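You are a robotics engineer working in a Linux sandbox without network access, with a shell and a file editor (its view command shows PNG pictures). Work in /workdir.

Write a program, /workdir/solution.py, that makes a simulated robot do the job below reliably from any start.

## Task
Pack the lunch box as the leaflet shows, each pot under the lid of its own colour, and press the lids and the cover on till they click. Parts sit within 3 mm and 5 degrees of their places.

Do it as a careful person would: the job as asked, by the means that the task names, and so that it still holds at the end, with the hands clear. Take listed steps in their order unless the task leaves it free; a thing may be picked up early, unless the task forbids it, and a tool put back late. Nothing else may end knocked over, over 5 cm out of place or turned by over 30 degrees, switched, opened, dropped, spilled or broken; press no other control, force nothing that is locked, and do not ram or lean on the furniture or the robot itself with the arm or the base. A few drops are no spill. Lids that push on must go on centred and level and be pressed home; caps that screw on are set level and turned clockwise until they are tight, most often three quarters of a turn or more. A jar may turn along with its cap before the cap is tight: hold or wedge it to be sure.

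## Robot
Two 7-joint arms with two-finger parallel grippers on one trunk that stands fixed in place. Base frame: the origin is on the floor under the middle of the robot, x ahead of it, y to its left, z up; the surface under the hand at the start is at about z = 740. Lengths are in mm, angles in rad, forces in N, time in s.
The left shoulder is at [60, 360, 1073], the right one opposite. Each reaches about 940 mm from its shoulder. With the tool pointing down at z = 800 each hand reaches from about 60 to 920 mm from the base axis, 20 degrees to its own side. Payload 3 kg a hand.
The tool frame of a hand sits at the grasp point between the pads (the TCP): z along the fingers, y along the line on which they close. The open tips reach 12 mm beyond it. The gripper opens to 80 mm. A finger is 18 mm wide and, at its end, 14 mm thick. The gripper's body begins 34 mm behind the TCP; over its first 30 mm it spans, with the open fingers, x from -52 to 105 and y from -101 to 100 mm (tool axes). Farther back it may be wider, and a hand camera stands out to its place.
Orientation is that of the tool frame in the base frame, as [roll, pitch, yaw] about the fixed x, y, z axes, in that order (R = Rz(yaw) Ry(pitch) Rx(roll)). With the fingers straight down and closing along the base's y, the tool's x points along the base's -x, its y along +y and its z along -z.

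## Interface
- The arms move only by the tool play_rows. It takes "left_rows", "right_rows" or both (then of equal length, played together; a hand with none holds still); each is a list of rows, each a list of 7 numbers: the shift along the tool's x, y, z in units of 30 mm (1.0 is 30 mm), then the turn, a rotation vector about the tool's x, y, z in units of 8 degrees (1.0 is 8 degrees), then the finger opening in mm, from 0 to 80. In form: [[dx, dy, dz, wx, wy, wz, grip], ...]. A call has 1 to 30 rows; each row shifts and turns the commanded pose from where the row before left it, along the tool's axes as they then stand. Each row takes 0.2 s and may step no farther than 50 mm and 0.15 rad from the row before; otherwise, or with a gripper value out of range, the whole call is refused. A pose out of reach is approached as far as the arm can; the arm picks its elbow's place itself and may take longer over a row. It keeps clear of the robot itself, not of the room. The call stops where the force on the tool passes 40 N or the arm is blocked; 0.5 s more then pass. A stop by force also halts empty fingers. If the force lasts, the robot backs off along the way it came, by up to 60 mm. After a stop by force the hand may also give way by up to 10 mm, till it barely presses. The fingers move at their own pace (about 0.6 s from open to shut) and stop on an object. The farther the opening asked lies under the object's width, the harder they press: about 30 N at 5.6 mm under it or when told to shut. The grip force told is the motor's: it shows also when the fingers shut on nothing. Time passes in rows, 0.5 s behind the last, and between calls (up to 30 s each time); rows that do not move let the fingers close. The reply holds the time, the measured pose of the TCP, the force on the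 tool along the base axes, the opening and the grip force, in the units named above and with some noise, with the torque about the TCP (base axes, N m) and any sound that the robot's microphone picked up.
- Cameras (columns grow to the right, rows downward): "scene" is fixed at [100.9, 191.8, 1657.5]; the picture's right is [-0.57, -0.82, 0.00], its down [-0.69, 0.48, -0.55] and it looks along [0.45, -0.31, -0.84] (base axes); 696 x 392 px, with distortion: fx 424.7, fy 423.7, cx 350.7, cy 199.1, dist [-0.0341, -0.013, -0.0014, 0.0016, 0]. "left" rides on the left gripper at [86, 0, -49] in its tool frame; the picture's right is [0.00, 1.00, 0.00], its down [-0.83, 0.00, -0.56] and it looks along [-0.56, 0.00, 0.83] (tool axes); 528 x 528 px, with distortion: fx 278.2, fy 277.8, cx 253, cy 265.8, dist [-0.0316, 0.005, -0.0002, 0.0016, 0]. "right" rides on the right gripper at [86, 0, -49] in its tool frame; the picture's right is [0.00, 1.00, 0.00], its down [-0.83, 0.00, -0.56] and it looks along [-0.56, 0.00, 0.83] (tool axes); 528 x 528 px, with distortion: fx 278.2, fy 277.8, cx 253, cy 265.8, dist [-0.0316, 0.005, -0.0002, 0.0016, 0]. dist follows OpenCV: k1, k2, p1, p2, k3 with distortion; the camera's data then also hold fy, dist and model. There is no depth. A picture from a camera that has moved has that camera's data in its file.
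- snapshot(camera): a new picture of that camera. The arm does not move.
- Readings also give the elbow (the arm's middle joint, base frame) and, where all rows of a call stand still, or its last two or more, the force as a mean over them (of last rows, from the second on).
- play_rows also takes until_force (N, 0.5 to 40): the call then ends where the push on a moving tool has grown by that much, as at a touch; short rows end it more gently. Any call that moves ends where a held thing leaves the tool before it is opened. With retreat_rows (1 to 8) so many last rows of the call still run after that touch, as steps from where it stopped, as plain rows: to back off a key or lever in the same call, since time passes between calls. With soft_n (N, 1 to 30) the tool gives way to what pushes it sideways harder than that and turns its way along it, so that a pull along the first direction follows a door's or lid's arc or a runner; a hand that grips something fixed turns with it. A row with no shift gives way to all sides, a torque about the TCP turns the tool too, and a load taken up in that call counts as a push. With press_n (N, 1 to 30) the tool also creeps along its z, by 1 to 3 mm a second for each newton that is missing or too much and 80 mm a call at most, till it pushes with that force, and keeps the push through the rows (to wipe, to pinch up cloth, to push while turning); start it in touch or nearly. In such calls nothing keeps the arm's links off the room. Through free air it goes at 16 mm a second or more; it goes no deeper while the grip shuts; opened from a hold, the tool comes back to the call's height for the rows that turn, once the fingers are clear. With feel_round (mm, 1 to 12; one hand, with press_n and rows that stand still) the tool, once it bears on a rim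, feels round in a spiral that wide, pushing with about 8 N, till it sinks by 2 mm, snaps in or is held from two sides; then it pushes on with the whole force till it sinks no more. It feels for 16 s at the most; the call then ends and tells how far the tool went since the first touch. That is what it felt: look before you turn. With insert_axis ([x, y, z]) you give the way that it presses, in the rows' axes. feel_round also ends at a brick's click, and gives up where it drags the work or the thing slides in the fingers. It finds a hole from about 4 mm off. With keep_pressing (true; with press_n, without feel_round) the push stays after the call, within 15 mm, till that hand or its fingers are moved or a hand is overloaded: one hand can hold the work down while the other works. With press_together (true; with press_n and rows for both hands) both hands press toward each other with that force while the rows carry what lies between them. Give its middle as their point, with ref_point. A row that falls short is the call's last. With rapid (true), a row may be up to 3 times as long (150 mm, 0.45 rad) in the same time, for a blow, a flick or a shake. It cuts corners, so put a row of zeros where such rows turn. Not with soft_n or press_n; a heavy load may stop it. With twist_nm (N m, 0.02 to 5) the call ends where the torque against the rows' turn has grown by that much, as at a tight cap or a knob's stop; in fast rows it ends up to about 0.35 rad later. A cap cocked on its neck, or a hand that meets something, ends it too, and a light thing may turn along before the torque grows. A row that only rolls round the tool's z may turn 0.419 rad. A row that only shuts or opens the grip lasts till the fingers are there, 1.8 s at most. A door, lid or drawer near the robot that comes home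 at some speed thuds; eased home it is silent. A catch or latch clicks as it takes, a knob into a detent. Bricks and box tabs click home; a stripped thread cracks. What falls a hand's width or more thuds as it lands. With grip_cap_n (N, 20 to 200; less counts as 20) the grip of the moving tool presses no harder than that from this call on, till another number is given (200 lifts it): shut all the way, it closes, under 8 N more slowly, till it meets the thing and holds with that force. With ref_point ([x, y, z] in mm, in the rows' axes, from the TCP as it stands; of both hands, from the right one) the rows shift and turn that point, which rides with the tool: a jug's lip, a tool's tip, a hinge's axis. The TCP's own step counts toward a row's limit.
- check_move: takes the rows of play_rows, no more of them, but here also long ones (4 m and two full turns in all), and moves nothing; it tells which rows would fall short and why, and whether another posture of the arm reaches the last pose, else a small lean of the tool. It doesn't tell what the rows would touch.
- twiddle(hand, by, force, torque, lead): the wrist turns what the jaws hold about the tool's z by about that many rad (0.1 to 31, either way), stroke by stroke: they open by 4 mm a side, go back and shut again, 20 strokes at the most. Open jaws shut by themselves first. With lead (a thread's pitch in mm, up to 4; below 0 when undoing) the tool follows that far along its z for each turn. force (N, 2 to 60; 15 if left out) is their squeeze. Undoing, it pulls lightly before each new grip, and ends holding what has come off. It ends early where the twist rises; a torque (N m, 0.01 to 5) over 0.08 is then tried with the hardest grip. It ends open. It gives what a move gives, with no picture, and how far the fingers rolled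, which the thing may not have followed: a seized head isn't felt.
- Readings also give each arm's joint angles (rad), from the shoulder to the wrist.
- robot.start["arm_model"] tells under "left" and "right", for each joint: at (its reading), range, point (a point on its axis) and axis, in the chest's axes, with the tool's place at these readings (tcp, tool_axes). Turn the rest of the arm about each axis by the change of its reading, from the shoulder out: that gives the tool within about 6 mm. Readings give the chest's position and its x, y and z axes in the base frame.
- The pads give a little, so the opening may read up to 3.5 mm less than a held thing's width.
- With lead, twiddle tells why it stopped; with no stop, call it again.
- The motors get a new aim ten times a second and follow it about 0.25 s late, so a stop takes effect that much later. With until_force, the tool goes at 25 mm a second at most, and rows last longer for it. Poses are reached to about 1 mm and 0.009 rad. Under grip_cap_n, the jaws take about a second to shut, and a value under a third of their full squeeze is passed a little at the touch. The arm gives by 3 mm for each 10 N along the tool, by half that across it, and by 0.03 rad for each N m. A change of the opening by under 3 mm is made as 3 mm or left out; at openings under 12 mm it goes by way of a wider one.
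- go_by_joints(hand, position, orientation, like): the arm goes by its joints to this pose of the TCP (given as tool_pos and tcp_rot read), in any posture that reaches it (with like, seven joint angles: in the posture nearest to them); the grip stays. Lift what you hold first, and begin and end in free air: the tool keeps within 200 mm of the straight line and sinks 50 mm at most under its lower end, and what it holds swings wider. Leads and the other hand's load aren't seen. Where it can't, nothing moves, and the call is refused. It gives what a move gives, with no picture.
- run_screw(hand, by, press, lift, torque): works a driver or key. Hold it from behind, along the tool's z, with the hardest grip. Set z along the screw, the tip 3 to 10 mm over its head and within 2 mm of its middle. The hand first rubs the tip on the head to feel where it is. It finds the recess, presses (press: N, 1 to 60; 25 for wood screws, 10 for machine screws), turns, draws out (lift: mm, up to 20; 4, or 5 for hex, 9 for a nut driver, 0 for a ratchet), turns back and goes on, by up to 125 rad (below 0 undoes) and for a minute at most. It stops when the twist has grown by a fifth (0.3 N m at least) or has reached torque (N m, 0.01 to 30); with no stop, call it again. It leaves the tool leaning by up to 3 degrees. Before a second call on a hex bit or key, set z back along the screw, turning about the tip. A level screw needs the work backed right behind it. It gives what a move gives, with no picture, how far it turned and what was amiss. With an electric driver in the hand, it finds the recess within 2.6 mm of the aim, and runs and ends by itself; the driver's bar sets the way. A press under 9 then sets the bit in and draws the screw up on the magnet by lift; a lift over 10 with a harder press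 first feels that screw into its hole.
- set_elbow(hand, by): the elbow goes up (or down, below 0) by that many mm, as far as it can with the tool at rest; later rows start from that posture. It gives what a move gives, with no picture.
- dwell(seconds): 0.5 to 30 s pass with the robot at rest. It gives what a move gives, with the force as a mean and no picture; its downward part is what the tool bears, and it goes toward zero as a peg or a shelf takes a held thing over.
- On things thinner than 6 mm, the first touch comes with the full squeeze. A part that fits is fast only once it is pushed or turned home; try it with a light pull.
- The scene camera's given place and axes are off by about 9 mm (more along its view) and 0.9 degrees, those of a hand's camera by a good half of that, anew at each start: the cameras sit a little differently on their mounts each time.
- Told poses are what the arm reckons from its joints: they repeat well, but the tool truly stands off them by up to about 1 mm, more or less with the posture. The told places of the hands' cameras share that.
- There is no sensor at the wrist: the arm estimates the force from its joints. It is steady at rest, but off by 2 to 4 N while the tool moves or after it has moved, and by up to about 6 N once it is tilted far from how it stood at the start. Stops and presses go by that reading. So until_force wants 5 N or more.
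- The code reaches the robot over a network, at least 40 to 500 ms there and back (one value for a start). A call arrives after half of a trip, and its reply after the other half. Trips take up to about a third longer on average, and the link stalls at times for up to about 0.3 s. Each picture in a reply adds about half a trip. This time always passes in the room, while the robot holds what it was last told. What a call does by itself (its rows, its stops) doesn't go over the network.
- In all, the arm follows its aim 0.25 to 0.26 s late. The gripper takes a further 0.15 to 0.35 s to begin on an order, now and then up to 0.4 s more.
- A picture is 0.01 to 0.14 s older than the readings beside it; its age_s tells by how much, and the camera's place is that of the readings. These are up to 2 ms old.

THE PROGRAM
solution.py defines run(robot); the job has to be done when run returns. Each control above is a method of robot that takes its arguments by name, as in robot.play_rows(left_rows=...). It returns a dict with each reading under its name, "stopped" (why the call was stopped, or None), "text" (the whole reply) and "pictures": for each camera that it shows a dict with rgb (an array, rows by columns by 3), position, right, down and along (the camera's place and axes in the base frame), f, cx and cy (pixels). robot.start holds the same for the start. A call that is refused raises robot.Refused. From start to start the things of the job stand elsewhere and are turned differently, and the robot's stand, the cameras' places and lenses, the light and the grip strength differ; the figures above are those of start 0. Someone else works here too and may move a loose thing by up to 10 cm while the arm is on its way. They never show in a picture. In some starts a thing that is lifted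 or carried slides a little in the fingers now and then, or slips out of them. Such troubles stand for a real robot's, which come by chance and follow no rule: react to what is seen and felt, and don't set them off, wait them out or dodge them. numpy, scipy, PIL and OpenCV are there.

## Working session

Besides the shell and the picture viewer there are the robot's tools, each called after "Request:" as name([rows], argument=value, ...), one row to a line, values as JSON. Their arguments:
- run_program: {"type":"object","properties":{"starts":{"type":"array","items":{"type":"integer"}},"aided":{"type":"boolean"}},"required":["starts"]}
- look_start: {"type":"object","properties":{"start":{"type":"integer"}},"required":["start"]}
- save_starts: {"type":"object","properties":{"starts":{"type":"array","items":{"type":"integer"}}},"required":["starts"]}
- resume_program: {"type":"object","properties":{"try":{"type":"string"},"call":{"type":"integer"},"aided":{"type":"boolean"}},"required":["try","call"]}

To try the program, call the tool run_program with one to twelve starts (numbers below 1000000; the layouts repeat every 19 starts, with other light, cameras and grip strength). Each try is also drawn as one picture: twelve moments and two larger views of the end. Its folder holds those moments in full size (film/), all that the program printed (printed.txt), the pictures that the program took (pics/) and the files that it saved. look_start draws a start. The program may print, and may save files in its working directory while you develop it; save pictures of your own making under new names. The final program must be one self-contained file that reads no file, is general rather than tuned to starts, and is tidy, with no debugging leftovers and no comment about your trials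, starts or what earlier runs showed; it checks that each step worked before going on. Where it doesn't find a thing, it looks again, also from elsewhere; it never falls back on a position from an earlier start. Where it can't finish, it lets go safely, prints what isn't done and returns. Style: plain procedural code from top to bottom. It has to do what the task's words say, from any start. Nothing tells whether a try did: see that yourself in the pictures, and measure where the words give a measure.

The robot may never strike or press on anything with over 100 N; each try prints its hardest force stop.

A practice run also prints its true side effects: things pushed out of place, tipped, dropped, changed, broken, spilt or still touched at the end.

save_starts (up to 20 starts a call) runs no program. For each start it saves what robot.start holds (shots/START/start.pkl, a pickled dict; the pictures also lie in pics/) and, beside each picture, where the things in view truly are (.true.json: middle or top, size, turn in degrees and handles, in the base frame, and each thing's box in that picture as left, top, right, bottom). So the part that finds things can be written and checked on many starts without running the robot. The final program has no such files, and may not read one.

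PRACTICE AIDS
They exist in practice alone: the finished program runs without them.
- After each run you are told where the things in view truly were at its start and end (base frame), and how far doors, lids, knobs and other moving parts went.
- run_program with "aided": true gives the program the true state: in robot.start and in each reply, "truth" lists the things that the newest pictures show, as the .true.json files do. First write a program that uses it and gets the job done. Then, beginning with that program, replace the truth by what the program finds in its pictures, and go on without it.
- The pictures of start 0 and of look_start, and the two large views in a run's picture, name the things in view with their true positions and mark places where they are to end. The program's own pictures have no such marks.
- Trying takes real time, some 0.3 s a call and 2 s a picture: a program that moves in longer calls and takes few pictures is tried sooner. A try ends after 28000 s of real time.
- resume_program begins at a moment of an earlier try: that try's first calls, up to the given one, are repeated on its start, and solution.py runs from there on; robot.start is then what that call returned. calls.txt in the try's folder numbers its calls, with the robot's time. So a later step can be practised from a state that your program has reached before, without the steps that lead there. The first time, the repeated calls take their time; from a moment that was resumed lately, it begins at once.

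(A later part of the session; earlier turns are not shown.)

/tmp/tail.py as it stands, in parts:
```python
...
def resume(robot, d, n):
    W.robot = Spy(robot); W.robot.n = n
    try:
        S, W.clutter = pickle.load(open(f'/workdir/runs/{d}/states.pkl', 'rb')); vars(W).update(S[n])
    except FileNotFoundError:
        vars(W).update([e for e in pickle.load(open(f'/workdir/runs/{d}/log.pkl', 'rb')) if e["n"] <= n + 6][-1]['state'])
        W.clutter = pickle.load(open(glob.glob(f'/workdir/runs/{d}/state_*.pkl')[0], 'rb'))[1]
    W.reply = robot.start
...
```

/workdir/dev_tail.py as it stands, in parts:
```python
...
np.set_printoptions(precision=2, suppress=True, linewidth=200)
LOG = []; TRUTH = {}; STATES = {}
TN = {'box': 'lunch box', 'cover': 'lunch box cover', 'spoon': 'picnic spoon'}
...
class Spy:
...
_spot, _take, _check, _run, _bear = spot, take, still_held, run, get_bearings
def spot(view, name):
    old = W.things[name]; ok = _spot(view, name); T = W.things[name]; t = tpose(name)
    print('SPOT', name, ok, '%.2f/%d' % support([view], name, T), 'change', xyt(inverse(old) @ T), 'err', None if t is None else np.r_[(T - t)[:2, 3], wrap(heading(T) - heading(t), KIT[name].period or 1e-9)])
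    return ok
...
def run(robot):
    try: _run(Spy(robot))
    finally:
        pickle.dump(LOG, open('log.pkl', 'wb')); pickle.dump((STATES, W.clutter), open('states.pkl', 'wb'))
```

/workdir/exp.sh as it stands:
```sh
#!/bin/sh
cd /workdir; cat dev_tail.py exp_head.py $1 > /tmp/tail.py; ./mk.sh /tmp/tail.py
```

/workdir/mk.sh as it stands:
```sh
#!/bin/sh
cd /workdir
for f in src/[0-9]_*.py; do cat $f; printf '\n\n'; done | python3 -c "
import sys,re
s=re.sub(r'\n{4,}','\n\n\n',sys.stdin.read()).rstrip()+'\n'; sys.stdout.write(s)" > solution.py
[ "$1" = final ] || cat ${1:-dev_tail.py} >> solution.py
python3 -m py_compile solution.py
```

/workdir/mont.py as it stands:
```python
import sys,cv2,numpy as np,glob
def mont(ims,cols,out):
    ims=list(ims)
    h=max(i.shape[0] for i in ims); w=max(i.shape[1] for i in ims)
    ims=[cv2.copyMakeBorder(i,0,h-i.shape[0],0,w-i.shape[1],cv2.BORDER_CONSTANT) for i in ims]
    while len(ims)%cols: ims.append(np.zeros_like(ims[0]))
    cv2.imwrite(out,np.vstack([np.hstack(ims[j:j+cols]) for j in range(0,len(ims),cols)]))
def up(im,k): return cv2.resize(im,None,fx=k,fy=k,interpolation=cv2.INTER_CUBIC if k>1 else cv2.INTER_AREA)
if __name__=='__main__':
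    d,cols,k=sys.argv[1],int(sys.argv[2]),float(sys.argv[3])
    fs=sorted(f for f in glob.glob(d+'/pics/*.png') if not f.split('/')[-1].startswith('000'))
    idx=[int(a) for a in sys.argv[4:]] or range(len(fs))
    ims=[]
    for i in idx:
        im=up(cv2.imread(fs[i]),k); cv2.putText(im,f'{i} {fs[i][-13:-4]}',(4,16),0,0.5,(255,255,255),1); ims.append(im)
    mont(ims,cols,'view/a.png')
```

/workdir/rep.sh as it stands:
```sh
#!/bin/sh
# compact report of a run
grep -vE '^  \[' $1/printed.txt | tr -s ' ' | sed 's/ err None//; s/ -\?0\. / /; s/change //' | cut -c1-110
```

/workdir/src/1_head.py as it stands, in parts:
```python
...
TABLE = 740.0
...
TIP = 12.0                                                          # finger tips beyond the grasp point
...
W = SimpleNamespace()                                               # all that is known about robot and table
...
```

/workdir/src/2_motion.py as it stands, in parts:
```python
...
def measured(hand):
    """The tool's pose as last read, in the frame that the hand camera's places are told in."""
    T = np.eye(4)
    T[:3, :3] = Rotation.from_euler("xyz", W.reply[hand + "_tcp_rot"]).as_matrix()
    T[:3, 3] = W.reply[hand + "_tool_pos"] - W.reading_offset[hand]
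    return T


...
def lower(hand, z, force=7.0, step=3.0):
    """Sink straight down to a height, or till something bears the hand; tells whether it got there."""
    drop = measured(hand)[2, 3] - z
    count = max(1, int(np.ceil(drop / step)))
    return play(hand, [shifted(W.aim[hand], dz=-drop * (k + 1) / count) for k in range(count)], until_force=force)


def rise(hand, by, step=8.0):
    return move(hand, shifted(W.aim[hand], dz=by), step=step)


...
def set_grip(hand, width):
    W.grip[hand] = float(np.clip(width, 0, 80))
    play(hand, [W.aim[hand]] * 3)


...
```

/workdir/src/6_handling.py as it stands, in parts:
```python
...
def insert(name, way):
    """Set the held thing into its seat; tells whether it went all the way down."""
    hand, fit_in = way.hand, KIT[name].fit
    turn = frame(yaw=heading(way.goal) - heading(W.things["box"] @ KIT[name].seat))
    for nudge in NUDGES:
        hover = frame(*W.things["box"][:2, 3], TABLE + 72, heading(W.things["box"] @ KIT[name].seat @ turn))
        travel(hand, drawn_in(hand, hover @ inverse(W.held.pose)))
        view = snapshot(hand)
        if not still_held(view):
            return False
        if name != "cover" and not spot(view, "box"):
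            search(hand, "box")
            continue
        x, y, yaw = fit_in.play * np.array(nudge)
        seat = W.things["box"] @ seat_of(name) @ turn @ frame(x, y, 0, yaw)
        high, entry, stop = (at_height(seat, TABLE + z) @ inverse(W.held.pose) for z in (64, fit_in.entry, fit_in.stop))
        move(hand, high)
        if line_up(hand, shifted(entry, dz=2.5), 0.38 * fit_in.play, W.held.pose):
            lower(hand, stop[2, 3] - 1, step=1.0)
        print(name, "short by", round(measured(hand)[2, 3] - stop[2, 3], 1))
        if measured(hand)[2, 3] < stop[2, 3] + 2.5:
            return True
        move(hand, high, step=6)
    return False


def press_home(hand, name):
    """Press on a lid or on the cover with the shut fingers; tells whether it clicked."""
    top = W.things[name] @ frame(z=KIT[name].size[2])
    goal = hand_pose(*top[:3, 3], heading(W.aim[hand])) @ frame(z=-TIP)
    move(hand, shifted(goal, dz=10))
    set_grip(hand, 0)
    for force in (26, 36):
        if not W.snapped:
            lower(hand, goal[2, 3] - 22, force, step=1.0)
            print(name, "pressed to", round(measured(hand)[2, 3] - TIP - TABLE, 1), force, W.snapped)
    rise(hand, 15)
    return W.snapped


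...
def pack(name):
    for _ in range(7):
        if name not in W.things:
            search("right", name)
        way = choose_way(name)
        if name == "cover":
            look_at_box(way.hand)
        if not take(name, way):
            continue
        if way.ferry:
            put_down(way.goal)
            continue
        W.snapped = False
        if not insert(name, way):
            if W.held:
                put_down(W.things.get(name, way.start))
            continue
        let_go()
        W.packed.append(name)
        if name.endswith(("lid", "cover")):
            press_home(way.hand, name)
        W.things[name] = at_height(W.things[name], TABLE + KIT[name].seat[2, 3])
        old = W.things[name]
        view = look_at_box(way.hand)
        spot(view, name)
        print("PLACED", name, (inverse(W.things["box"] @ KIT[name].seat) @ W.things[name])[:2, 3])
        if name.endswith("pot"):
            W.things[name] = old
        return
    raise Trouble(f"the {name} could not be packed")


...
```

```bash
cd /workdir && ./rep.sh runs/015_start8; grep -n "heard" runs/015_start8/printed.txt | cut -c1-220; ls runs/015_start8; cat exp_head.py off.py sh.py
```

```text
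TAKE white divider right cost 11.2 slant 0 [ 490.92 -362.79 744. 79.04] [ 592.64 -140.78 744. -14.82]
SPOT white divider True 0.99/165 [ 0.11 0.29 -0.05]
HOLD white divider [-0.98 0.1 -0.04] 1.00/142
SPOT box True 0.99/350 [-0.57 -0.16 -0.5 ]
white divider short by 0.1
SPOT box True 0.99/383 [ 0.27 -0.31 -0.02]
SPOT white divider True 1.00/118 [ 0.46 -0.28 0.08]
PLACED white divider [-0.04 -0.1 ]
TAKE orange divider right cost 0.4 slant 0 [ 532.36 -371.77 744. 78.98] [ 592.99 -140.63 744. 74.66]
SPOT orange divider True 0.93/174 [ 0.4 0.84 -0.01]
HOLD orange divider [-0.66 -0.2 0.01] 0.99/169
SPOT box True 0.95/406 [-0.92 0.49 -0.07]
orange divider short by 0.3
SPOT box True 0.97/369 [ 0.07 -0.05 -0.02]
SPOT orange divider True 0.67/122 [ 0.18 -0.2 0.02]
PLACED orange divider [-0.84 -0.19]
TAKE red pot right cost 0.6 slant 0 [565.96 146.78 740. 59.48] [ 617.25 -179.98 744. 29.57]
SPOT red pot True 0.84/121 [ 1.12 -0.34 -0. ]
HOLD red pot [ 0.63 -0.16 0. ] 0.79/124
SPOT box True 0.97/300 [ 0.7 -0.55 0.14]
red pot short by -0.3
SPOT box True 0.98/334 [-0.08 0.21 -0.01]
SPOT red pot True 0.68/72 [-1.27 0.61 0. ]
PLACED red pot [1.36 0.5 ]
TAKE yellow pot right cost 0.4 slant 0 [677.69 7.3 740. 78.52] [ 553.19 -161.97 744. 29.7 ]
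SPOT yellow pot True 0.96/123 [-0.43 -0.4 0. ]
HOLD yellow pot [ 0.14 -0.22 0. ] 0.88/125
SPOT box True 0.97/279 [ 0.11 -0.25 0. ]
yellow pot short by 0.4
SPOT box True 0.98/335 [-0.03 -0.02 -0. ]
SPOT yellow pot True 0.78/120 [ 0.16 -0.14 0. ]
PLACED yellow pot [0.16 0.19]
TAKE green pot right cost 0.4 slant 0 [476.71 130.2 740. 90.8 ] [ 633.2 -119.3 744. 29.7]
SPOT green pot True 0.76/123 [ 0.83 -0.15 -0. ]
HOLD green pot [ 0.45 0.53 -0. ] 0.87/124
SPOT box True 0.96/280 [ 0.05 0.03 -0. ]
green pot short by -0.0
SPOT box True 0.97/308 [ 0.04 0.09 0. ]
SPOT green pot True 0.83/54 [-0.57 -0.21 -0. ]
PLACED green pot [-0.62 0.96]
TAKE blue pot left cost 1.3 slant 0 [677.77 162.51 740. -62.88] [ 569.42 -101.97 744. -60.3 ]
SPOT blue pot True 0.96/142 [ 1.44 0.23 -0. ]
HOLD blue pot [ 0.42 -0.5 0. ] 0.83/156
SPOT box True 0.98/271 [ 0.32 0.21 0.45]
blue pot short by 0.3
SPOT box True 0.95/290 [-0.22 0.18 -0.01]
SPOT blue pot True 0.64/138 [-0.85 -0.1 -0. ]
PLACED blue pot [ 1.06 -0.07]
TAKE red lid right cost 0.7 slant 0 [562.01 22.64 740. 44.47] [ 616.87 -179.16 777. 30.14]
SPOT red lid False 0.00/121 [ -0. 0. 0.]
TAKE red lid right cost 0.4 slant 0 [505.41 67.12 740. 85.2 ] [ 616.87 -179.16 777. 30.14]
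SPOT red lid True 0.97/121 [-0.59 -0.46 -0. ]
HOLD red lid [ 0.11 0.28 -0. ] 0.92/110
SPOT box True 0.97/293 [-0.1 -0.47 -0.43]
red lid short by 0.2
SPOT box True 0.96/282 [-0.36 -0.02 0.01]
SPOT red lid True 0.67/86 [ 0.85 -1.11 0. ]
PLACED red lid [-0.52 0.31]
TAKE yellow lid right cost 23.7 slant 0 [767.23 -52. 740. -0.69] [ 553.43 -161.78 777. 29.72]
SPOT yellow lid True 0.99/121 [-0.61 -0.92 -0. ]
HOLD yellow lid [ 0.29 0.2 0. ] 0.68/112
SPOT box True 0.99/285 [ 0.06 -0.2 0. ]
yellow lid short by 0.0
yellow lid pressed to 49.7 26 True
SPOT box True 0.94/281 [-0.1 0.05 0.02]
SPOT yellow lid True 0.83/126 [0.01 0.35 0. ]
PLACED yellow lid [-0.21 -0.15]
TAKE green lid right cost 0.8 slant 0 [333.92 -19.31 740. 137.9 ] [ 633.51 -119.21 777. 29.74]
SPOT green lid True 0.95/119 [ 1.04 -0.11 0. ]
HOLD green lid [-0.03 0.02 -0. ] 0.85/112
SPOT box True 0.98/285 [-0.34 -0.13 -0. ]
green lid short by 5.6
HOLD green lid [-0.34 0.45 -0. ] 0.35/121
SPOT box True 0.99/283 [ 0.24 0.17 -0.02]
green lid short by 0.6
green lid pressed to 49.8 26 True
SPOT box True 0.96/279 [-0.21 -0.47 0.05]
SPOT green lid True 0.64/84 [ 0.63 -0.49 -0. ]
PLACED green lid [-2.06 -0.24]
TAKE blue lid left cost 3.8 slant 0 [803.87 160.97 740. -60.97] [ 570.24 -101.51 777. -60.24]
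SPOT blue lid True 0.95/139 [2.28 0.05 0. ]
HOLD blue lid [ 1.17 -0.58 0. ] 0.66/136
SPOT box True 1.00/267 [0.52 1.41 0.27]
blue lid short by 5.3
HOLD blue lid [-0.01 0. -0. ] 0.67/136
SPOT box True 1.00/263 [ 0.07 -0.06 0.01]
blue lid short by -0.1
SPOT box True 0.96/274 [ 0.18 -0.37 0.04]
SPOT blue lid True 0.65/149 [-0.24 -0.13 0. ]
PLACED blue lid [ 0.31 -0.04]
TAKE ice pack right cost 110.5 slant 0 [ 752.05 -175.28 740. 106.81] [ 504.25 -117.08 744. 75.09]
SPOT ice pack True 0.87/206 [ 0.86 0.42 -0.17]
HOLD ice pack [-1.3 -0. 0.06] 0.78/223
SPOT box True 0.93/246 [-1.73 -1.39 -0.13]
ice pack short by -1.5
SPOT box True 0.96/184 [ 0.91 0.59 -0.08]
SPOT ice pack True 0.96/89 [ 0.18 -0.48 0.06]
PLACED ice pack [ 0.07 -0.03]
TAKE spoon right cost 3.0 slant 0 [ 606.16 -370.08 740. -84.71] [ 505.31 -116.28 772. -105.12]
SPOT spoon True 0.97/143 [ 0.25 -0.53 -0.05]
HOLD spoon [-0.33 -0.28 -0.1 ] 0.92/106
SPOT box True 0.95/197 [ 0.11 0.69 -0.14]
spoon short by 0.8
SPOT box True 0.95/185 [-0.22 -0.41 -0.03]
SPOT spoon True 0.73/95 [-0.12 -1.24 1.2 ]
PLACED spoon [ 0.3 -0.87]
SPOT box True 0.95/186 [-0.01 0.08 -0.01]
TAKE cover right cost 1.3 slant 0 [ 732. -357.25 740. 90. ] [ 568.47 -133.64 757.5 -15.29]
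SPOT cover True 0.96/104 [-0.06 0.49 -0.08]
HOLD cover [ 0.22 0.43 -0.01] 0.87/82
cover short by -0.0
SPOT box False 0.00/0 [-0. 0. 0.]
Not done: the box was not found
309:  [254] pack>let_go>set_grip r n=3 pos [ 616.2 -179.9  791. ] F [-1.4  0.9  0.6] w 60.2 0.0 heard: snap
350:  [287] pack>press_home>lower r n=30 pos [ 554.9 -162.2  801.7] F [-0.8  1.3  4. ] w 0.0 29.9 heard: snap stopped in row 20 (right hand): the force on the tool changed by as much as was asked; the commanded pose now 
404:  [329] pack>press_home>lower r n=30 pos [ 636.4 -119.2  801.6] F [-1.8  1.4  2.6] w 0.0 31.7 heard: snap stopped in row 25 (right hand): the force on the tool changed by as much as was asked; the commanded pose now 
454:  [367] pack>let_go>set_grip l n=3 pos [ 569.1 -102.   790.6] F [ 0.7  0.1 -0.2] w 60.2 0.1 heard: snap
560:  [449] pack>let_go>set_grip r n=3 pos [ 568.9 -134.2  814.2] F [-0.1  1.7 -0.3] w 27.5 0.1 heard: snap
calls.txt
film
film.png
log.pkl
pics
printed.txt
solution.py
states.pkl
import glob
def resume(robot, d, n):
    W.robot = Spy(robot); W.robot.n = n
    try:
        S, W.clutter = pickle.load(open(f'/workdir/runs/{d}/states.pkl', 'rb')); vars(W).update(S[n])
    except FileNotFoundError:
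        vars(W).update([e for e in pickle.load(open(f'/workdir/runs/{d}/log.pkl', 'rb')) if e["n"] <= n + 6][-1]['state'])
        W.clutter = pickle.load(open(glob.glob(f'/workdir/runs/{d}/state_*.pkl')[0], 'rb'))[1]
    W.reply = robot.start
def run(robot):
    try: experiment(robot)
    finally:
        pickle.dump(LOG, open('log.pkl', 'wb')); pickle.dump((STATES, W.clutter), open('states.pkl', 'wb'))
def err6(goal, T):
    E = inverse(goal) @ T
    return np.r_[E[:3, 3], np.degrees(Rotation.from_matrix(E[:3, :3]).as_rotvec())]
import sys,pickle,glob,time
src=''.join(open(f).read() for f in sorted(glob.glob('src/[0-9]_*.py')))
exec(compile(src,'main','exec'))
from mont import mont,up
np.set_printoptions(precision=2,suppress=True,linewidth=220)
TN={'box':'lunch box','cover':'lunch box cover','spoon':'picnic spoon'}
def load(d):
    L=pickle.load(open(d+'/log.pkl','rb')); V=[]; TR={}
    for e in L:
        v=make_view(e['hand'],e['picture'],e['width']); v.read=e['tool']; v.tag=e['tag']; v.e=e; V.append(v)
        for t in e['truth'] or []: TR.setdefault(t['name'],t)
    W.things={}; W.packed=[]; W.held=None; W.mount={h:np.eye(4) for h in HANDS}; W.balance={h:white_balance([v for v in V if v.hand==h and v.tag=='survey']) for h in HANDS}
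    return V,TR
def terr(name,T,TR):
    t=TR[TN.get(name,name)]; yaw=t['yaw']+(90 if name in('ice pack','spoon') else 0)
    return np.r_[T[:2,3]-t['centre'][:2],wrap(heading(T)-yaw,KIT[name].period) if KIT[name].period else 0]
def show(v,items,k=1,reach=3,crop=False):
    im=up(v.rgb[:,:,::-1].copy(),k) if k!=1 else v.rgb[:,:,::-1].copy(); al=[]
    for name,T in items:
        p=project(v,apply(T,outline(v,name,T,2)[0])); al.append(p); e=find_edges(v,name,T,reach)
        for q in (p+.5)*k: im[int(q[1]),int(q[0])]=(255,0,255)
        if k>1:
            for q in (e.pixels+.5)*k: cv2.circle(im,(int(q[0]),int(q[1])),1,(0,255,255),-1)
    if crop:
        al=np.concatenate(al); a=np.clip(al.min(0)-15,0,527)*k; b=np.clip(al.max(0)+15,0,527)*k; im=im[int(a[1]):int(b[1]),int(a[0]):int(b[0])]
    return im
def entries(d):
    L=pickle.load(open(d+'/log.pkl','rb'))
    for e in L: e['view']=make_view(e['hand'],e['picture'],e['width'])
    return L
def use(e):
    import copy
    vars(W).update(copy.deepcopy(e['state'])); return e['view']
def xyt(T): return np.r_[T[:3, 3], heading(T)]
from off import *
d=sys.argv[1]; L=entries(d); k=float(sys.argv[2]); ims=[]
for a in sys.argv[4:]:
    i,*names=a.split(':'); i=int(i); v=use(L[i]); items=[]
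    S=L[min(i+1,len(L)-1)]['state']
    for n in names:
        n=n.replace('_',' ')
        T=v.tool@W.held.pose if W.held and W.held.name==n else W.things[n]
        items.append((n,fit([v],n,T)))
    im=show(v,items,k,crop=bool(names)) if names else up(v.rgb[:,:,::-1].copy(),k)
    im=im.copy(); cv2.putText(im,str(i),(4,16),0,0.5,(255,255,255),1); ims.append(im)
mont(ims,int(sys.argv[3]),'view/a.png')
```

```bash
cd /workdir && sed -n '300,314p;338,353p;448,458p;552,566p' runs/015_start8/printed.txt | cut -c1-200; tail -5 runs/015_start8/calls.txt | cut -c1-300
```

```text
  [248] PIC 41 pack>insert
HOLD red lid [ 0.11  0.28  0.   -0.  ] 0.92/110
SPOT box True 0.97/293 change [-0.1  -0.47  0.   -0.43] err None
  [249] pack>insert>move r n=4 pos [ 615.7 -180.6  815.4] F [-0.9  0.4  1. ] w 54.0 43.1
  [250] insert>line_up>move r n=2 pos [ 615.6 -180.   810. ] F [-1.   0.   0.6] w 54.0 42.9
  [251] pack>insert>line_up r n=4 pos [ 616.1 -180.   799.5] F [-1.5  0.8  0.9] w 54.0 43.1
  [252] pack>insert>line_up r n=4 pos [ 616.4 -179.9  800.1] F [-0.9  0.4  0.5] w 54.0 43.2
  [253] pack>insert>lower r n=10 pos [ 615.9 -179.9  792.1] F [-1.6  1.   2.4] w 54.0 42.9
red lid short by 0.2
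  [254] pack>let_go>set_grip r n=3 pos [ 616.2 -179.9  791. ] F [-1.4  0.9  0.6] w 60.2 0.0 heard: snap
  [255] let_go>rise>move r n=7 pos [ 616.2 -180.4  815.1] F [-0.4  2.1 -0.2] w 60.2 0.0
  [256] pack>press_home>move r n=2 pos [ 616.1 -180.   810. ] F [-0.9  1.1  0.5] w 60.2 0.2
  [257] pack>press_home>set_grip r n=3 pos [ 616.  -180.   809.9] F [-0.9  1.1  0.4] w 0.0 33.2
  [258] press_home>rise>move r n=3 pos [ 615.8 -180.3  824.6] F [-0.4  1.2  0.2] w 0.0 32.8
  [259] look_at_box>travel>move r n=2 pos [ 616.  -179.5  842.2] F [ 0.   1.5 -0.3] w 79.9 0.0
SPOT box True 0.99/285 change [ 0.06 -0.2   0.    0.  ] err None
  [277] pack>insert>move r n=3 pos [ 553.  -162.1  815.7] F [ 0.3  1.3 -0.7] w 54.8 42.7
  [278] insert>line_up>move r n=2 pos [ 553.1 -162.4  810.3] F [0.  0.8 0. ] w 54.8 42.8
  [279] pack>insert>line_up r n=4 pos [ 552.8 -162.8  800.3] F [0.2 1.6 0.2] w 54.8 42.8
  [280] pack>insert>line_up r n=4 pos [ 553.7 -161.9  799.6] F [ 0.2  1.7 -0.1] w 54.8 43.1
  [281] pack>insert>line_up r n=4 pos [ 553.6 -161.9  800.5] F [-0.1  1.9  0.2] w 54.8 42.7
  [282] pack>insert>lower r n=10 pos [ 554.2 -162.3  792. ] F [-0.9  1.3  4.5] w 54.8 42.8
yellow lid short by 0.0
  [283] pack>let_go>set_grip r n=3 pos [ 554.2 -162.3  792.2] F [0.  1.8 0.2] w 60.8 0.1
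  [284] let_go>rise>move r n=7 pos [ 552.8 -162.5  813.8] F [-0.3  1.6 -0.3] w 60.8 0.0
  [285] pack>press_home>move r n=2 pos [ 553.8 -162.2  809.3] F [-0.8  2.   0.5] w 60.8 0.1
  [286] pack>press_home>set_grip r n=3 pos [ 553.7 -162.2  809.1] F [-0.5  1.9  0.3] w 0.0 30.6
  [287] pack>press_home>lower r n=30 pos [ 554.9 -162.2  801.7] F [-0.8  1.3  4. ] w 0.0 29.9 heard: snap stopped in row 20 (right hand): the force on the tool changed by as much as was asked; the com
yellow lid pressed to 49.7 26 True
  [288] press_home>rise>move r n=3 pos [ 553.9 -162.6  816. ] F [-0.9  2.2  0. ] w 0.0 29.3
  [289] look_at_box>travel>move r n=2 pos [ 554.2 -162.4  844.4] F [0.1 1.  0.5] w 79.4 0.1
  [362] pack>insert>move l n=3 pos [ 568.3 -102.1  818.1] F [ 0.7 -0.6  0.3] w 54.0 43.3
  [363] insert>line_up>move l n=2 pos [ 568.6 -102.3  812.5] F [ 0.6 -0.5 -0.6] w 54.0 42.6
  [364] pack>insert>line_up l n=4 pos [ 568.1 -102.9  802.4] F [ 0.3  0.7 -1.4] w 54.0 42.7
  [365] pack>insert>line_up l n=4 pos [ 568.9 -102.   802.6] F [1.  0.  1.3] w 54.0 43.2
  [366] pack>insert>lower l n=12 pos [ 569.3 -102.1  791.6] F [-0.4 -0.2  2.5] w 54.0 42.6
blue lid short by -0.1
  [367] pack>let_go>set_grip l n=3 pos [ 569.1 -102.   790.6] F [ 0.7  0.1 -0.2] w 60.2 0.1 heard: snap
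  [368] let_go>rise>move l n=7 pos [ 568.8 -101.7  814.8] F [1.2 0.2 0.5] w 60.2 0.1
  [369] pack>press_home>move l n=2 pos [ 569.3 -103.8  812.2] F [ 1.6  0.  -0.3] w 60.2 0.0
  [370] pack>press_home>set_grip l n=3 pos [ 569.7 -103.3  812.3] F [0.9 1.3 0.2] w 0.0 33.2
  [371] press_home>rise>move l n=3 pos [ 569.4 -103.2  827.3] F [ 0.9  1.  -1.1] w 0.0 33.1
  [443] PIC 62 pack>insert
HOLD cover [ 0.22  0.43  0.   -0.01] 0.87/82
  [444] pack>insert>move r n=2 pos [ 568.1 -134.9  859.6] F [-0.3  0.9 -1. ] w 13.5 42.2
  [445] insert>line_up>move r n=5 pos [ 568.4 -135.1  834.2] F [-0.5  1.7 -1.2] w 13.5 42.8
  [446] pack>insert>line_up r n=4 pos [ 568.5 -135.3  824.6] F [-0.1  1.5 -1.5] w 13.5 42.7
  [447] pack>insert>line_up r n=4 pos [ 568.8 -133.7  824.4] F [ 0.2  0.8 -1.7] w 13.5 42.9
  [448] pack>insert>lower r n=11 pos [ 568.9 -134.3  815.3] F [0.4 1.5 0.3] w 13.5 43.5
cover short by -0.0
  [449] pack>let_go>set_grip r n=3 pos [ 568.9 -134.2  814.2] F [-0.1  1.7 -0.3] w 27.5 0.1 heard: snap
  [450] let_go>rise>move r n=8 pos [ 568.4 -134.1  841.9] F [ 0.1  1.6 -0.3] w 27.5 0.0
  [451] pack>press_home>move r n=2 pos [ 569.2 -134.3  837.5] F [-0.1  1.9 -0.1] w 27.5 0.0
  [452] pack>press_home>set_grip r n=3 pos [ 569.3 -134.4  837.5] F [-0.3  1.9  0.1] w 0.0 33.5
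  [453] press_home>rise>move r n=3 pos [ 569.4 -134.4  852.3] F [-0.5  0.6  0. ] w 0.0 33.5
  [454] look_at_box>travel>move r n=2 pos [ 569.4 -134.4  852.2] F [-0.4  0.5  0.2] w 79.7 0.0
  [455] look_at_box>travel>move r n=2 pos [ 569.4 -134.4  852.2] F [-0.5  0.5  0.1] w 79.7 0.0
498 894.2 s play_rows
499 894.4 s snapshot
500 897.6 s play_rows
501 897.8 s snapshot
502 902.9 s play_rows
```

View /workdir/runs/015_start8/film.png

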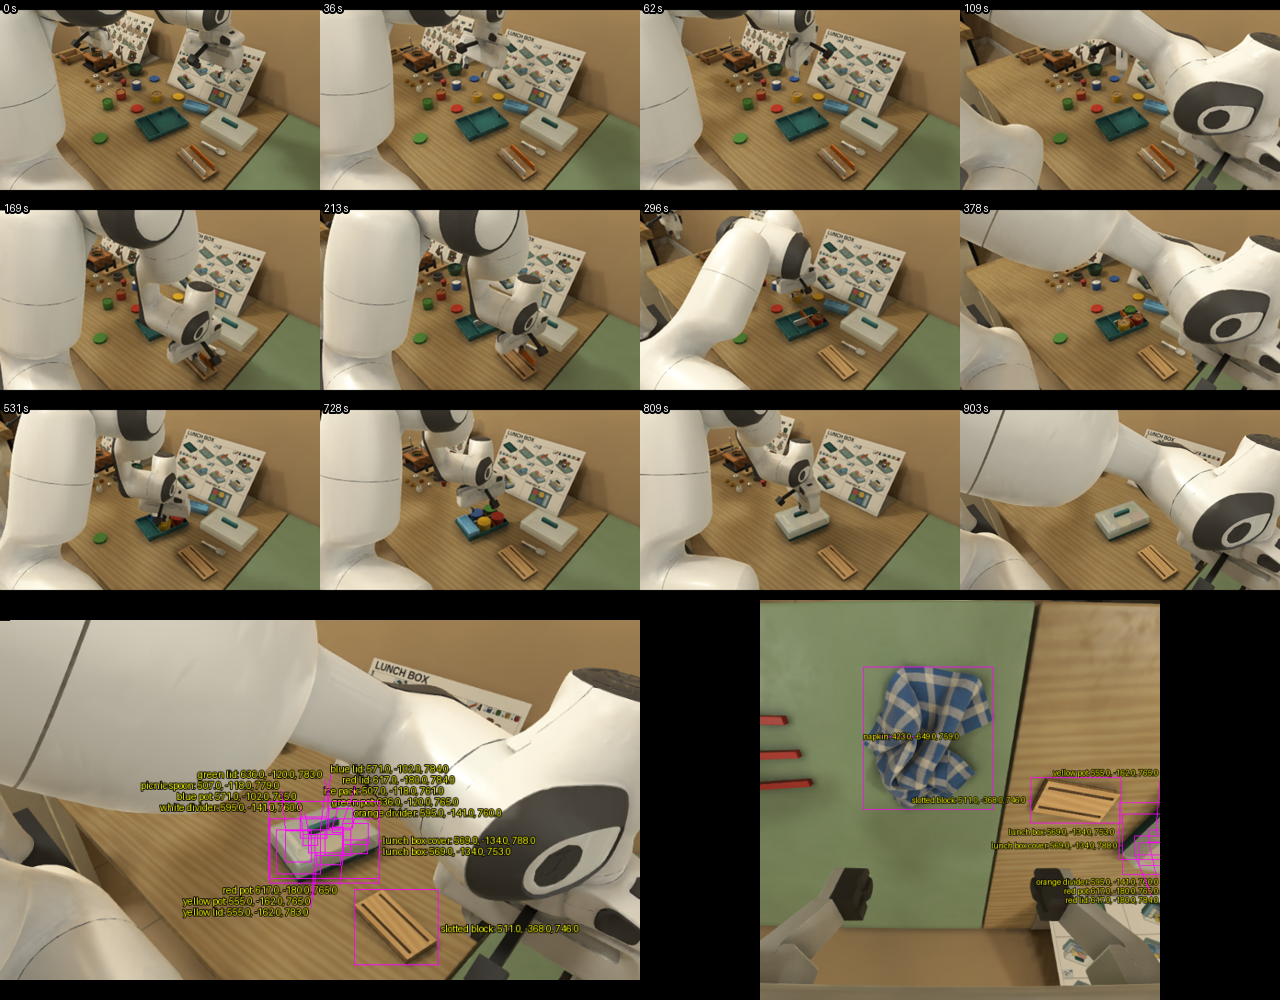

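```bash
cd /workdir && cat > e1.py <<'EOF'
def experiment(robot):
    resume(robot,'015_start8',452)
    hand='right'
    z0=measured(hand)[2,3]
    for f in (6,10,15,20,26,33):
        lower(hand, z0-30, f, step=1.0)
        print(f, 'tips at', measured(hand)[2,3]-TIP-TABLE, W.reply['text'][-200:] if 'heard' in W.reply['text'] else '')
        rise(hand,4)
    rise(hand,30)
EOF
./exp.sh e1.py
```

```text
(no output)
```

Request:
resume_program(try="015_start8", call=452)

```text
start 8: the program ran to its end; ended at 838 s after 13 calls; force stops 0; side effects: none; picture: runs/016_start8/film.png
truly, at the start (base frame, mm): lunch box middle [568.0, -135.0, 753.0], turned 165.0 degrees; white divider middle [491.0, -364.0, 760.0], turned -101.0 degrees; orange divider middle [532.0, -372.0, 760.0], turned -101.0 degrees; red pot middle [568.0, 147.0, 761.0], turned -84.0 degrees; yellow pot middle [678.0, 6.0, 761.0], turned -124.0 degrees; green pot middle [478.0, 130.0, 761.0], turned 64.0 degrees; blue pot middle [679.0, 161.0, 761.0], turned -156.0 degrees; ice pack middle [752.0, -177.0, 757.0], turned 17.0 degrees; picnic spoon middle [606.0, -371.0, 746.0], turned -175.0 degrees; red lid middle [563.0, 22.0, 746.0], turned 162.0 degrees; yellow lid middle [767.0, -54.0, 746.0], turned 22.0 degrees; green lid middle [334.0, -19.0, 746.0], turned -177.0 degrees; blue lid middle [806.0, 159.0, 746.0], turned 38.0 degrees; lunch box cover middle [732.0, -358.0, 768.0], turned -90.0 degrees; grinding cone middle [530.0, 285.0, 753.0], turned -90.0 degrees; dome nut middle [592.0, 285.0, 751.0], turned -90.0 degrees
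truly, at the end (base frame, mm): lunch box middle [570.0, -134.0, 753.0], turned 165.0 degrees; white divider middle [596.0, -141.0, 760.0], turned 165.0 degrees; orange divider middle [595.0, -141.0, 760.0], turned -105.0 degrees; red pot middle [618.0, -179.0, 765.0], turned -114.0 degrees; yellow pot middle [555.0, -162.0, 765.0], turned -173.0 degrees; green pot middle [636.0, -120.0, 765.0], turned 4.0 degrees; blue pot middle [572.0, -102.0, 765.0], turned -152.0 degrees; ice pack middle [508.0, -117.0, 761.0], turned -15.0 degrees; picnic spoon middle [507.0, -118.0, 779.0], turned 164.0 degrees; red lid middle [618.0, -179.0, 784.0], turned 107.0 degrees; yellow lid middle [555.0, -162.0, 783.0], turned 53.0 degrees; green lid middle [636.0, -120.0, 783.0], turned 74.0 degrees; blue lid middle [572.0, -101.0, 784.0], turned 41.0 degrees; lunch box cover middle [570.0, -134.0, 788.0], turned 165.0 degrees; slotted block middle [511.0, -368.0, 746.0], turned -101.0 degrees; thumb nut middle [530.0, 410.0, 746.0], turned -90.0 degrees
  [453] experiment>lower r n=30 pos [ 569.3 -135.1  828.8] F [-0.2  1.1  0.6] w 0.0 33.5 stopped in row 12 (right hand): the force on the tool changed by as much as was asked; the commanded pose now 
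6 tips at 77.05614565674807 
  [454] experiment>rise>move r n=2 pos [ 569.4 -135.   832.5] F [0.  1.5 0.3] w 0.0 33.2
  [455] experiment>lower r n=25 pos [ 569.3 -134.8  828.7] F [-0.5  1.6  0.7] w 0.0 33.4 stopped in row 9 (right hand): the force on the tool changed by as much as was asked; the commanded pose now l
10 tips at 76.95614565674816 
  [456] experiment>rise>move r n=2 pos [ 569.2 -134.9  832.3] F [-0.1  2.2 -0.2] w 0.0 33.5
  [457] experiment>lower r n=25 pos [ 569.3 -135.   829. ] F [-0.2  0.8  1.3] w 0.0 33.1 stopped in row 11 (right hand): the force on the tool changed by as much as was asked; the commanded pose now 
15 tips at 77.25614565674812 
  [458] experiment>rise>move r n=2 pos [ 569.2 -134.9  832.2] F [ 0.   1.2 -0.4] w 0.0 32.7
  [459] experiment>lower r n=25 pos [ 569.2 -135.1  828.6] F [-0.5 -0.7  1.6] w 0.0 33.5 stopped in row 13 (right hand): the force on the tool changed by as much as was asked; the commanded pose now 
20 tips at 76.85614565674814 
  [460] experiment>rise>move r n=2 pos [ 569.1 -135.   832.1] F [0.1 0.3 0.2] w 0.0 32.5
  [461] experiment>lower r n=25 pos [ 569.1 -135.4  828.9] F [-0.8 -0.4  1.7] w 0.0 33.4 stopped in row 16 (right hand): the force on the tool changed by as much as was asked; the commanded pose now 
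26 tips at 77.1561456567481 
  [462] experiment>rise>move r n=2 pos [ 569.5 -135.3  832.3] F [-0.1  0.6 -0.4] w 0.0 32.8
  [463] experiment>lower r n=25 pos [ 569.5 -135.1  828.6] F [-0.8 -0.4  1.7] w 0.0 33.0 stopped in row 18 (right hand): the force on the tool changed by as much as was asked; the commanded pose now 
33 tips at 76.85614565674814 
  [464] experiment>rise>move r n=2 pos [ 569.3 -135.2  832.2] F [-0.5  0.6 -0.3] w 0.0 33.4
  [465] experiment>rise>move r n=5 pos [ 569.5 -135.   862.1] F [-0.3  1.1  0.1] w 0.0 32.5
```

```bash
cd /workdir && cat > e1.py <<'EOF'
def experiment(robot):
    resume(robot,'015_start8',449)
    hand='right'
    set_grip(hand,0)
    rise(hand,20,step=2)
    r=robot.dwell(seconds=1.0); print(r['right_force'])
EOF
./exp.sh e1.py
```

```text
(no output)
```

Request:
resume_program(try="015_start8", call=449)

```text
start 8: the program ran to its end; ended at 810 s after 3 calls; force stops 0; side effects: lb cover is still touched; picture: runs/017_start8/film.png
truly, at the start (base frame, mm): lunch box middle [568.0, -135.0, 753.0], turned 165.0 degrees; white divider middle [491.0, -364.0, 760.0], turned -101.0 degrees; orange divider middle [532.0, -372.0, 760.0], turned -101.0 degrees; red pot middle [568.0, 147.0, 761.0], turned -84.0 degrees; yellow pot middle [678.0, 6.0, 761.0], turned -124.0 degrees; green pot middle [478.0, 130.0, 761.0], turned 64.0 degrees; blue pot middle [679.0, 161.0, 761.0], turned -156.0 degrees; ice pack middle [752.0, -177.0, 757.0], turned 17.0 degrees; picnic spoon middle [606.0, -371.0, 746.0], turned -175.0 degrees; red lid middle [563.0, 22.0, 746.0], turned 162.0 degrees; yellow lid middle [767.0, -54.0, 746.0], turned 22.0 degrees; green lid middle [334.0, -19.0, 746.0], turned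 -177.0 degrees; blue lid middle [806.0, 159.0, 746.0], turned 38.0 degrees; lunch box cover middle [732.0, -358.0, 768.0], turned -90.0 degrees; grinding cone middle [530.0, 285.0, 753.0], turned -90.0 degrees; dome nut middle [592.0, 285.0, 751.0], turned -90.0 degrees
truly, at the end (base frame, mm): lunch box middle [569.0, -135.0, 773.0], turned 165.0 degrees; white divider middle [595.0, -142.0, 780.0], turned 165.0 degrees; orange divider middle [594.0, -142.0, 780.0], turned -105.0 degrees; red pot middle [617.0, -180.0, 785.0], turned -114.0 degrees; yellow pot middle [554.0, -162.0, 785.0], turned -173.0 degrees; green pot middle [635.0, -121.0, 785.0], turned 4.0 degrees; blue pot middle [571.0, -102.0, 785.0], turned -152.0 degrees; ice pack middle [507.0, -118.0, 780.0], turned -15.0 degrees; picnic spoon middle [506.0, -118.0, 799.0], turned 164.0 degrees; red lid middle [617.0, -180.0, 804.0], turned 107.0 degrees; yellow lid middle [554.0, -162.0, 803.0], turned 53.0 degrees; green lid middle [635.0, -121.0, 803.0], turned 74.0 degrees; blue lid middle [571.0, -102.0, 804.0], turned 41.0 degrees; lunch box cover middle [568.0, -135.0, 807.0], turned 165.0 degrees; slotted block middle [511.0, -368.0, 746.0], turned -101.0 degrees; thumb nut middle [530.0, 410.0, 746.0], turned -90.0 degrees
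  [450] experiment>set_grip r n=3 pos [ 568.8 -134.1  814.4] F [-0.1  1.9 -0.3] w 13.5 43.0
  [451] experiment>rise>move r n=11 pos [ 568.7 -134.5  834.1] F [-0.5  1.  -8.4] w 13.5 42.9
[-0.6, 1.0, -8.4]
```

```bash
cd /workdir && python3 - <<'EOF'
import re
p='src/6_handling.py'; s=open(p).read()
s=s.replace('''    for force in (26, 36):
        if not W.snapped:
            lower(hand, goal[2, 3] - 22, force, step=1.0)
            print(name, "pressed to", round(measured(hand)[2, 3] - TIP - TABLE, 1), force, W.snapped)
''','''    for force in (26, 36):
        lower(hand, goal[2, 3] - 22, force, step=1.0)
        dev(name, "pressed to", round(measured(hand)[2, 3] - TIP - TABLE, 1), force, W.snapped)
        if W.snapped:
            break
''')
s=s.replace('print(name, "short by"','dev(name, "short by"').replace('print("PLACED"','dev("PLACED"')
s=s.replace('''        old = W.things[name]
        view = look_at_box''','''        if name == "cover":
            return
        old = W.things[name]
        view = look_at_box''')
open(p,'w').write(s)
p='dev_tail.py'; s=open(p).read()
s=s.replace("LOG = [];","DEV = open('dev.txt', 'w')\ndef dev(*a): print(*a, file=DEV, flush=True)\nLOG = [];")
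s=re.sub(r"(?<![a-z(])print\((?!\*a)","dev(",s)
s=s.replace("    try: _run(Spy(robot))\n","    try: _run(Spy(robot))\n    except Exception:\n        dev(traceback.format_exc()); raise\n")
s=s.replace("pickle.dump((STATES, W.clutter)","pickle.dump((STATES, getattr(W, 'clutter', None))")
open(p,'w').write(s)
EOF
sed -i 's/printed.txt/dev.txt/' rep.sh; ./mk.sh; grep -n "print\|dev(" solution.py | cut -c1-120; du -sh runs/015_start8; df -h /workdir | tail -1
```

```text
941:        dev(name, "short by", round(measured(hand)[2, 3] - stop[2, 3], 1))
956:        dev(name, "pressed to", round(measured(hand)[2, 3] - TIP - TABLE, 1), force, W.snapped)
1003:        dev("PLACED", name, (inverse(W.things["box"] @ KIT[name].seat) @ W.things[name])[:2, 3])
1021:        print("Not done:", trouble)
1028:np.set_printoptions(precision=2, suppress=True, linewidth=200)
1030:def dev(*a): print(*a, file=DEV, flush=True)
1047:        dev(f"  [{s.n}] {callers()} {h[0]} n={len(k[h+'_rows'])} pos {np.array(r[h+'_tool_pos'])} F {np.array(r[h+'
1054:        dev(f"  [{s.n}] PIC {len(LOG)-1} {callers()}")
1059:    dev('SPOT', name, ok, '%.2f/%d' % support([view], name, T), 'change', xyt(inverse(old) @ T), 'err', None if t i
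1063:    if W.held: dev('HOLD', W.held.name, xyt(inverse(old) @ W.held.pose), '%.2f/%d' % support([view], W.held.name, v
1066:    dev('TAKE', name, way.hand, 'cost %.1f slant %.0f' % (way.cost, slant(way.grasp)), xyt(way.start), xyt(way.goal
1071:        dev(traceback.format_exc()); raise
99M	runs/015_start8
/dev/vda        252G  1.9G   80G   3% /
```

Request:
run_program(starts=[0,1,2,3])

```text
start 0: the program ran to its end; ended at 835 s after 501 calls; force stops 0; side effects: none; picture: runs/018_start0/film.png
truly, at the start (base frame, mm): lunch box middle [697.0, -232.0, 753.0], turned 141.0 degrees; white divider middle [535.0, -443.0, 760.0], turned -88.0 degrees; orange divider middle [577.0, -441.0, 760.0], turned -88.0 degrees; red pot middle [384.0, -26.0, 761.0], turned 131.0 degrees; yellow pot middle [732.0, 50.0, 761.0], turned -23.0 degrees; green pot middle [359.0, -182.0, 761.0], turned 39.0 degrees; blue pot middle [525.0, -192.0, 761.0], turned 1.0 degrees; ice pack middle [426.0, -282.0, 757.0], turned 63.0 degrees; picnic spoon middle [589.0, -551.0, 746.0], turned -93.0 degrees; red lid middle [553.0, 69.0, 746.0], turned -36.0 degrees; yellow lid middle [526.0, -83.0, 746.0], turned -23.0 degrees; green lid middle [672.0, -72.0, 746.0], turned -96.0 degrees; blue lid middle [818.0, 42.0, 746.0], turned -61.0 degrees; lunch box cover middle [730.0, -470.0, 768.0], turned -89.0 degrees; pillar middle [659.0, 300.0, 781.0], turned -90.0 degrees; pillar middle [715.0, 300.0, 781.0], turned -90.0 degrees
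truly, at the end (base frame, mm): lunch box middle [698.0, -232.0, 753.0], turned 141.0 degrees; white divider middle [719.0, -249.0, 760.0], turned -39.0 degrees; orange divider middle [719.0, -249.0, 760.0], turned -129.0 degrees; red pot middle [725.0, -293.0, 765.0], turned 41.0 degrees; yellow pot middle [675.0, -252.0, 765.0], turned -11.0 degrees; blue pot middle [714.0, -203.0, 765.0], turned -51.0 degrees; ice pack middle [647.0, -190.0, 761.0], turned 141.0 degrees; picnic spoon middle [647.0, -189.0, 779.0], turned 141.0 degrees; red lid middle [726.0, -293.0, 784.0], turned -120.0 degrees; yellow lid middle [675.0, -252.0, 783.0], turned -3.0 degrees; green lid middle [766.0, -245.0, 784.0], turned -160.0 degrees; blue lid middle [714.0, -202.0, 784.0], turned -29.0 degrees; lunch box cover middle [698.0, -232.0, 787.0], turned -39.0 degrees; napkin middle [423.0, -749.0, 759.0], its own corners [[512.0, -709.0, 741.0], [508.0, -807.0, 744.0], [405.0, -842.0, 741.0], [366.0, -638.0, 743.0]], 25% lying open; slotted block middle [556.0, -442.0, 746.0], turned -88.0 degrees; thumb nut middle [530.0, 310.0, 746.0], turned -90.0 degrees

start 1: the program ran to its end; ended at 520 s after 314 calls; force stops 0; side effects: none; picture: runs/018_start1/film.png
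truly, at the start (base frame, mm): lunch box middle [691.0, -109.0, 753.0], turned 164.0 degrees; white divider middle [477.0, -349.0, 760.0], turned -101.0 degrees; orange divider middle [518.0, -357.0, 760.0], turned -101.0 degrees; red pot middle [391.0, -181.0, 761.0], turned 17.0 degrees; yellow pot middle [693.0, 48.0, 761.0], turned 165.0 degrees; green pot middle [494.0, -135.0, 761.0], turned -71.0 degrees; blue pot middle [581.0, 192.0, 761.0], turned -176.0 degrees; ice pack middle [623.0, -339.0, 757.0], turned -3.0 degrees; picnic spoon middle [579.0, -492.0, 746.0], turned -1.0 degrees; red lid middle [351.0, 174.0, 746.0], turned -11.0 degrees; yellow lid middle [735.0, 160.0, 746.0], turned -123.0 degrees; green lid middle [364.0, -96.0, 746.0], turned -96.0 degrees; blue lid middle [895.0, 144.0, 746.0], turned 101.0 degrees; lunch box cover middle [746.0, -317.0, 768.0], turned -93.0 degrees; slotted block middle [497.0, -353.0, 746.0], turned -101.0 degrees; grinding cone middle [530.0, 285.0, 753.0], turned -90.0 degrees
truly, at the end (base frame, mm): lunch box middle [691.0, -109.0, 753.0], turned 164.0 degrees; white divider middle [717.0, -117.0, 760.0], turned 165.0 degrees; orange divider middle [717.0, -116.0, 760.0], turned -106.0 degrees; red pot middle [740.0, -154.0, 765.0], turned -21.0 degrees; yellow pot middle [678.0, -137.0, 765.0], turned 110.0 degrees; green pot middle [510.0, -58.0, 761.0], turned 29.0 degrees; blue pot middle [581.0, 192.0, 761.0], turned -176.0 degrees; ice pack middle [623.0, -339.0, 757.0], turned -3.0 degrees; picnic spoon middle [579.0, -492.0, 746.0], turned -1.0 degrees; red lid middle [351.0, 174.0, 746.0], turned -11.0 degrees; yellow lid middle [735.0, 160.0, 746.0], turned -123.0 degrees; green lid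 middle [364.0, -96.0, 746.0], turned -96.0 degrees; blue lid middle [895.0, 144.0, 746.0], turned 101.0 degrees; lunch box cover middle [746.0, -317.0, 768.0], turned -93.0 degrees; napkin middle [423.0, -649.0, 759.0], its own corners [[512.0, -609.0, 741.0], [508.0, -707.0, 744.0], [405.0, -742.0, 741.0], [366.0, -538.0, 743.0]], 25% lying open; thumb nut middle [530.0, 410.0, 746.0], turned -90.0 degrees
Not done: the green pot could not be packed

start 2: the program ran to its end; ended at 856 s after 490 calls; force stops 0; side effects: none; picture: runs/018_start2/film.png
truly, at the start (base frame, mm): lunch box middle [680.0, -80.0, 753.0], turned -90.0 degrees; white divider middle [556.0, -273.0, 760.0], turned -89.0 degrees; orange divider middle [598.0, -273.0, 760.0], turned -89.0 degrees; red pot middle [452.0, 95.0, 761.0], turned -22.0 degrees; yellow pot middle [568.0, -5.0, 761.0], turned -11.0 degrees; green pot middle [552.0, 89.0, 761.0], turned -124.0 degrees; blue pot middle [554.0, 179.0, 761.0], turned -62.0 degrees; ice pack middle [457.0, -171.0, 757.0], turned 121.0 degrees; picnic spoon middle [445.0, -341.0, 746.0], turned 174.0 degrees; red lid middle [803.0, 47.0, 746.0], turned 130.0 degrees; yellow lid middle [805.0, 210.0, 746.0], turned -119.0 degrees; green lid middle [710.0, 133.0, 746.0], turned -37.0 degrees; blue lid middle [808.0, -131.0, 746.0], turned -113.0 degrees; lunch box cover middle [741.0, -359.0, 768.0], turned -63.0 degrees; slotted block middle [577.0, -273.0, 746.0], turned -89.0 degrees; crank grip middle [700.0, 283.0, 758.0], turned -90.0 degrees
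truly, at the end (base frame, mm): lunch box middle [680.0, -80.0, 753.0], turned -90.0 degrees; white divider middle [680.0, -53.0, 760.0], turned -90.0 degrees; orange divider middle [680.0, -53.0, 760.0], turned -180.0 degrees; red pot middle [711.0, -21.0, 765.0], turned -70.0 degrees; yellow pot middle [709.0, -83.0, 765.0], turned -46.0 degrees; blue pot middle [649.0, -86.0, 765.0], turned -106.0 degrees; ice pack middle [680.0, -145.0, 761.0], turned 90.0 degrees; picnic spoon middle [677.0, -145.0, 779.0], turned -89.0 degrees; red lid middle [711.0, -21.0, 783.0], turned -162.0 degrees; yellow lid middle [709.0, -83.0, 784.0], turned -179.0 degrees; green lid middle [650.0, -21.0, 783.0], turned -21.0 degrees; blue lid middle [649.0, -86.0, 783.0], turned -65.0 degrees; lunch box cover middle [680.0, -80.0, 788.0], turned -90.0 degrees; napkin middle [473.0, -599.0, 759.0], its own corners [[562.0, -559.0, 741.0], [558.0, -657.0, 744.0], [455.0, -692.0, 741.0], [416.0, -488.0, 743.0]], 25% lying open; thumb nut middle [580.0, 460.0, 746.0], turned -90.0 degrees; thumb nut middle [580.0, 402.0, 746.0], turned -90.0 degrees

start 3: the program ran to its end; ended at 769 s after 444 calls; force stops 0; side effects: none; picture: runs/018_start3/film.png
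truly, at the start (base frame, mm): lunch box middle [557.0, -141.0, 753.0], turned 164.0 degrees; white divider middle [460.0, -342.0, 760.0], turned -89.0 degrees; orange divider middle [502.0, -341.0, 760.0], turned -89.0 degrees; red pot middle [370.0, -95.0, 761.0], turned 22.0 degrees; yellow pot middle [470.0, 190.0, 761.0], turned 7.0 degrees; green pot middle [599.0, 32.0, 761.0], turned 62.0 degrees; blue pot middle [584.0, 190.0, 761.0], turned -27.0 degrees; ice pack middle [732.0, -133.0, 757.0], turned 177.0 degrees; picnic spoon middle [519.0, -474.0, 746.0], turned -115.0 degrees; red lid middle [754.0, 166.0, 746.0], turned -45.0 degrees; yellow lid middle [731.0, 72.0, 746.0], turned -167.0 degrees; green lid middle [449.0, 41.0, 746.0], turned -56.0 degrees; blue lid middle [899.0, 179.0, 746.0], turned 154.0 degrees; lunch box cover middle [741.0, -357.0, 768.0], turned -91.0 degrees; pillar middle [659.0, 400.0, 781.0], turned -90.0 degrees; dome nut middle [592.0, 285.0, 751.0], turned -90.0 degrees
truly, at the end (base frame, mm): lunch box middle [558.0, -141.0, 753.0], turned 164.0 degrees; orange divider middle [583.0, -148.0, 760.0], turned -106.0 degrees; red pot middle [607.0, -186.0, 765.0], turned -31.0 degrees; ice pack middle [732.0, -133.0, 757.0], turned 177.0 degrees; picnic spoon middle [519.0, -474.0, 746.0], turned -115.0 degrees; red lid middle [607.0, -186.0, 783.0], turned 42.0 degrees; blue lid middle [899.0, 179.0, 746.0], turned 154.0 degrees; lunch box cover middle [741.0, -357.0, 768.0], turned -91.0 degrees; napkin middle [423.0, -649.0, 759.0], its own corners [[512.0, -609.0, 741.0], [508.0, -707.0, 744.0], [405.0, -742.0, 741.0], [366.0, -538.0, 743.0]], 25% lying open; thumb nut middle [530.0, 410.0, 746.0], turned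 -90.0 degrees; bearing bush middle [587.0, 410.0, 749.0], turned -90.0 degrees; thumb nut middle [530.0, 352.0, 746.0], turned -90.0 degrees; pillar middle [659.0, 400.0, 781.0], turned -90.0 degrees; copper spacer middle [587.0, 352.0, 744.0], turned -90.0 degrees; mill case middle [690.0, 535.0, 825.0], turned -90.0 degrees; grinding cone middle [530.0, 285.0, 753.0], turned -90.0 degrees
Not done: the blue lid could not be packed
```

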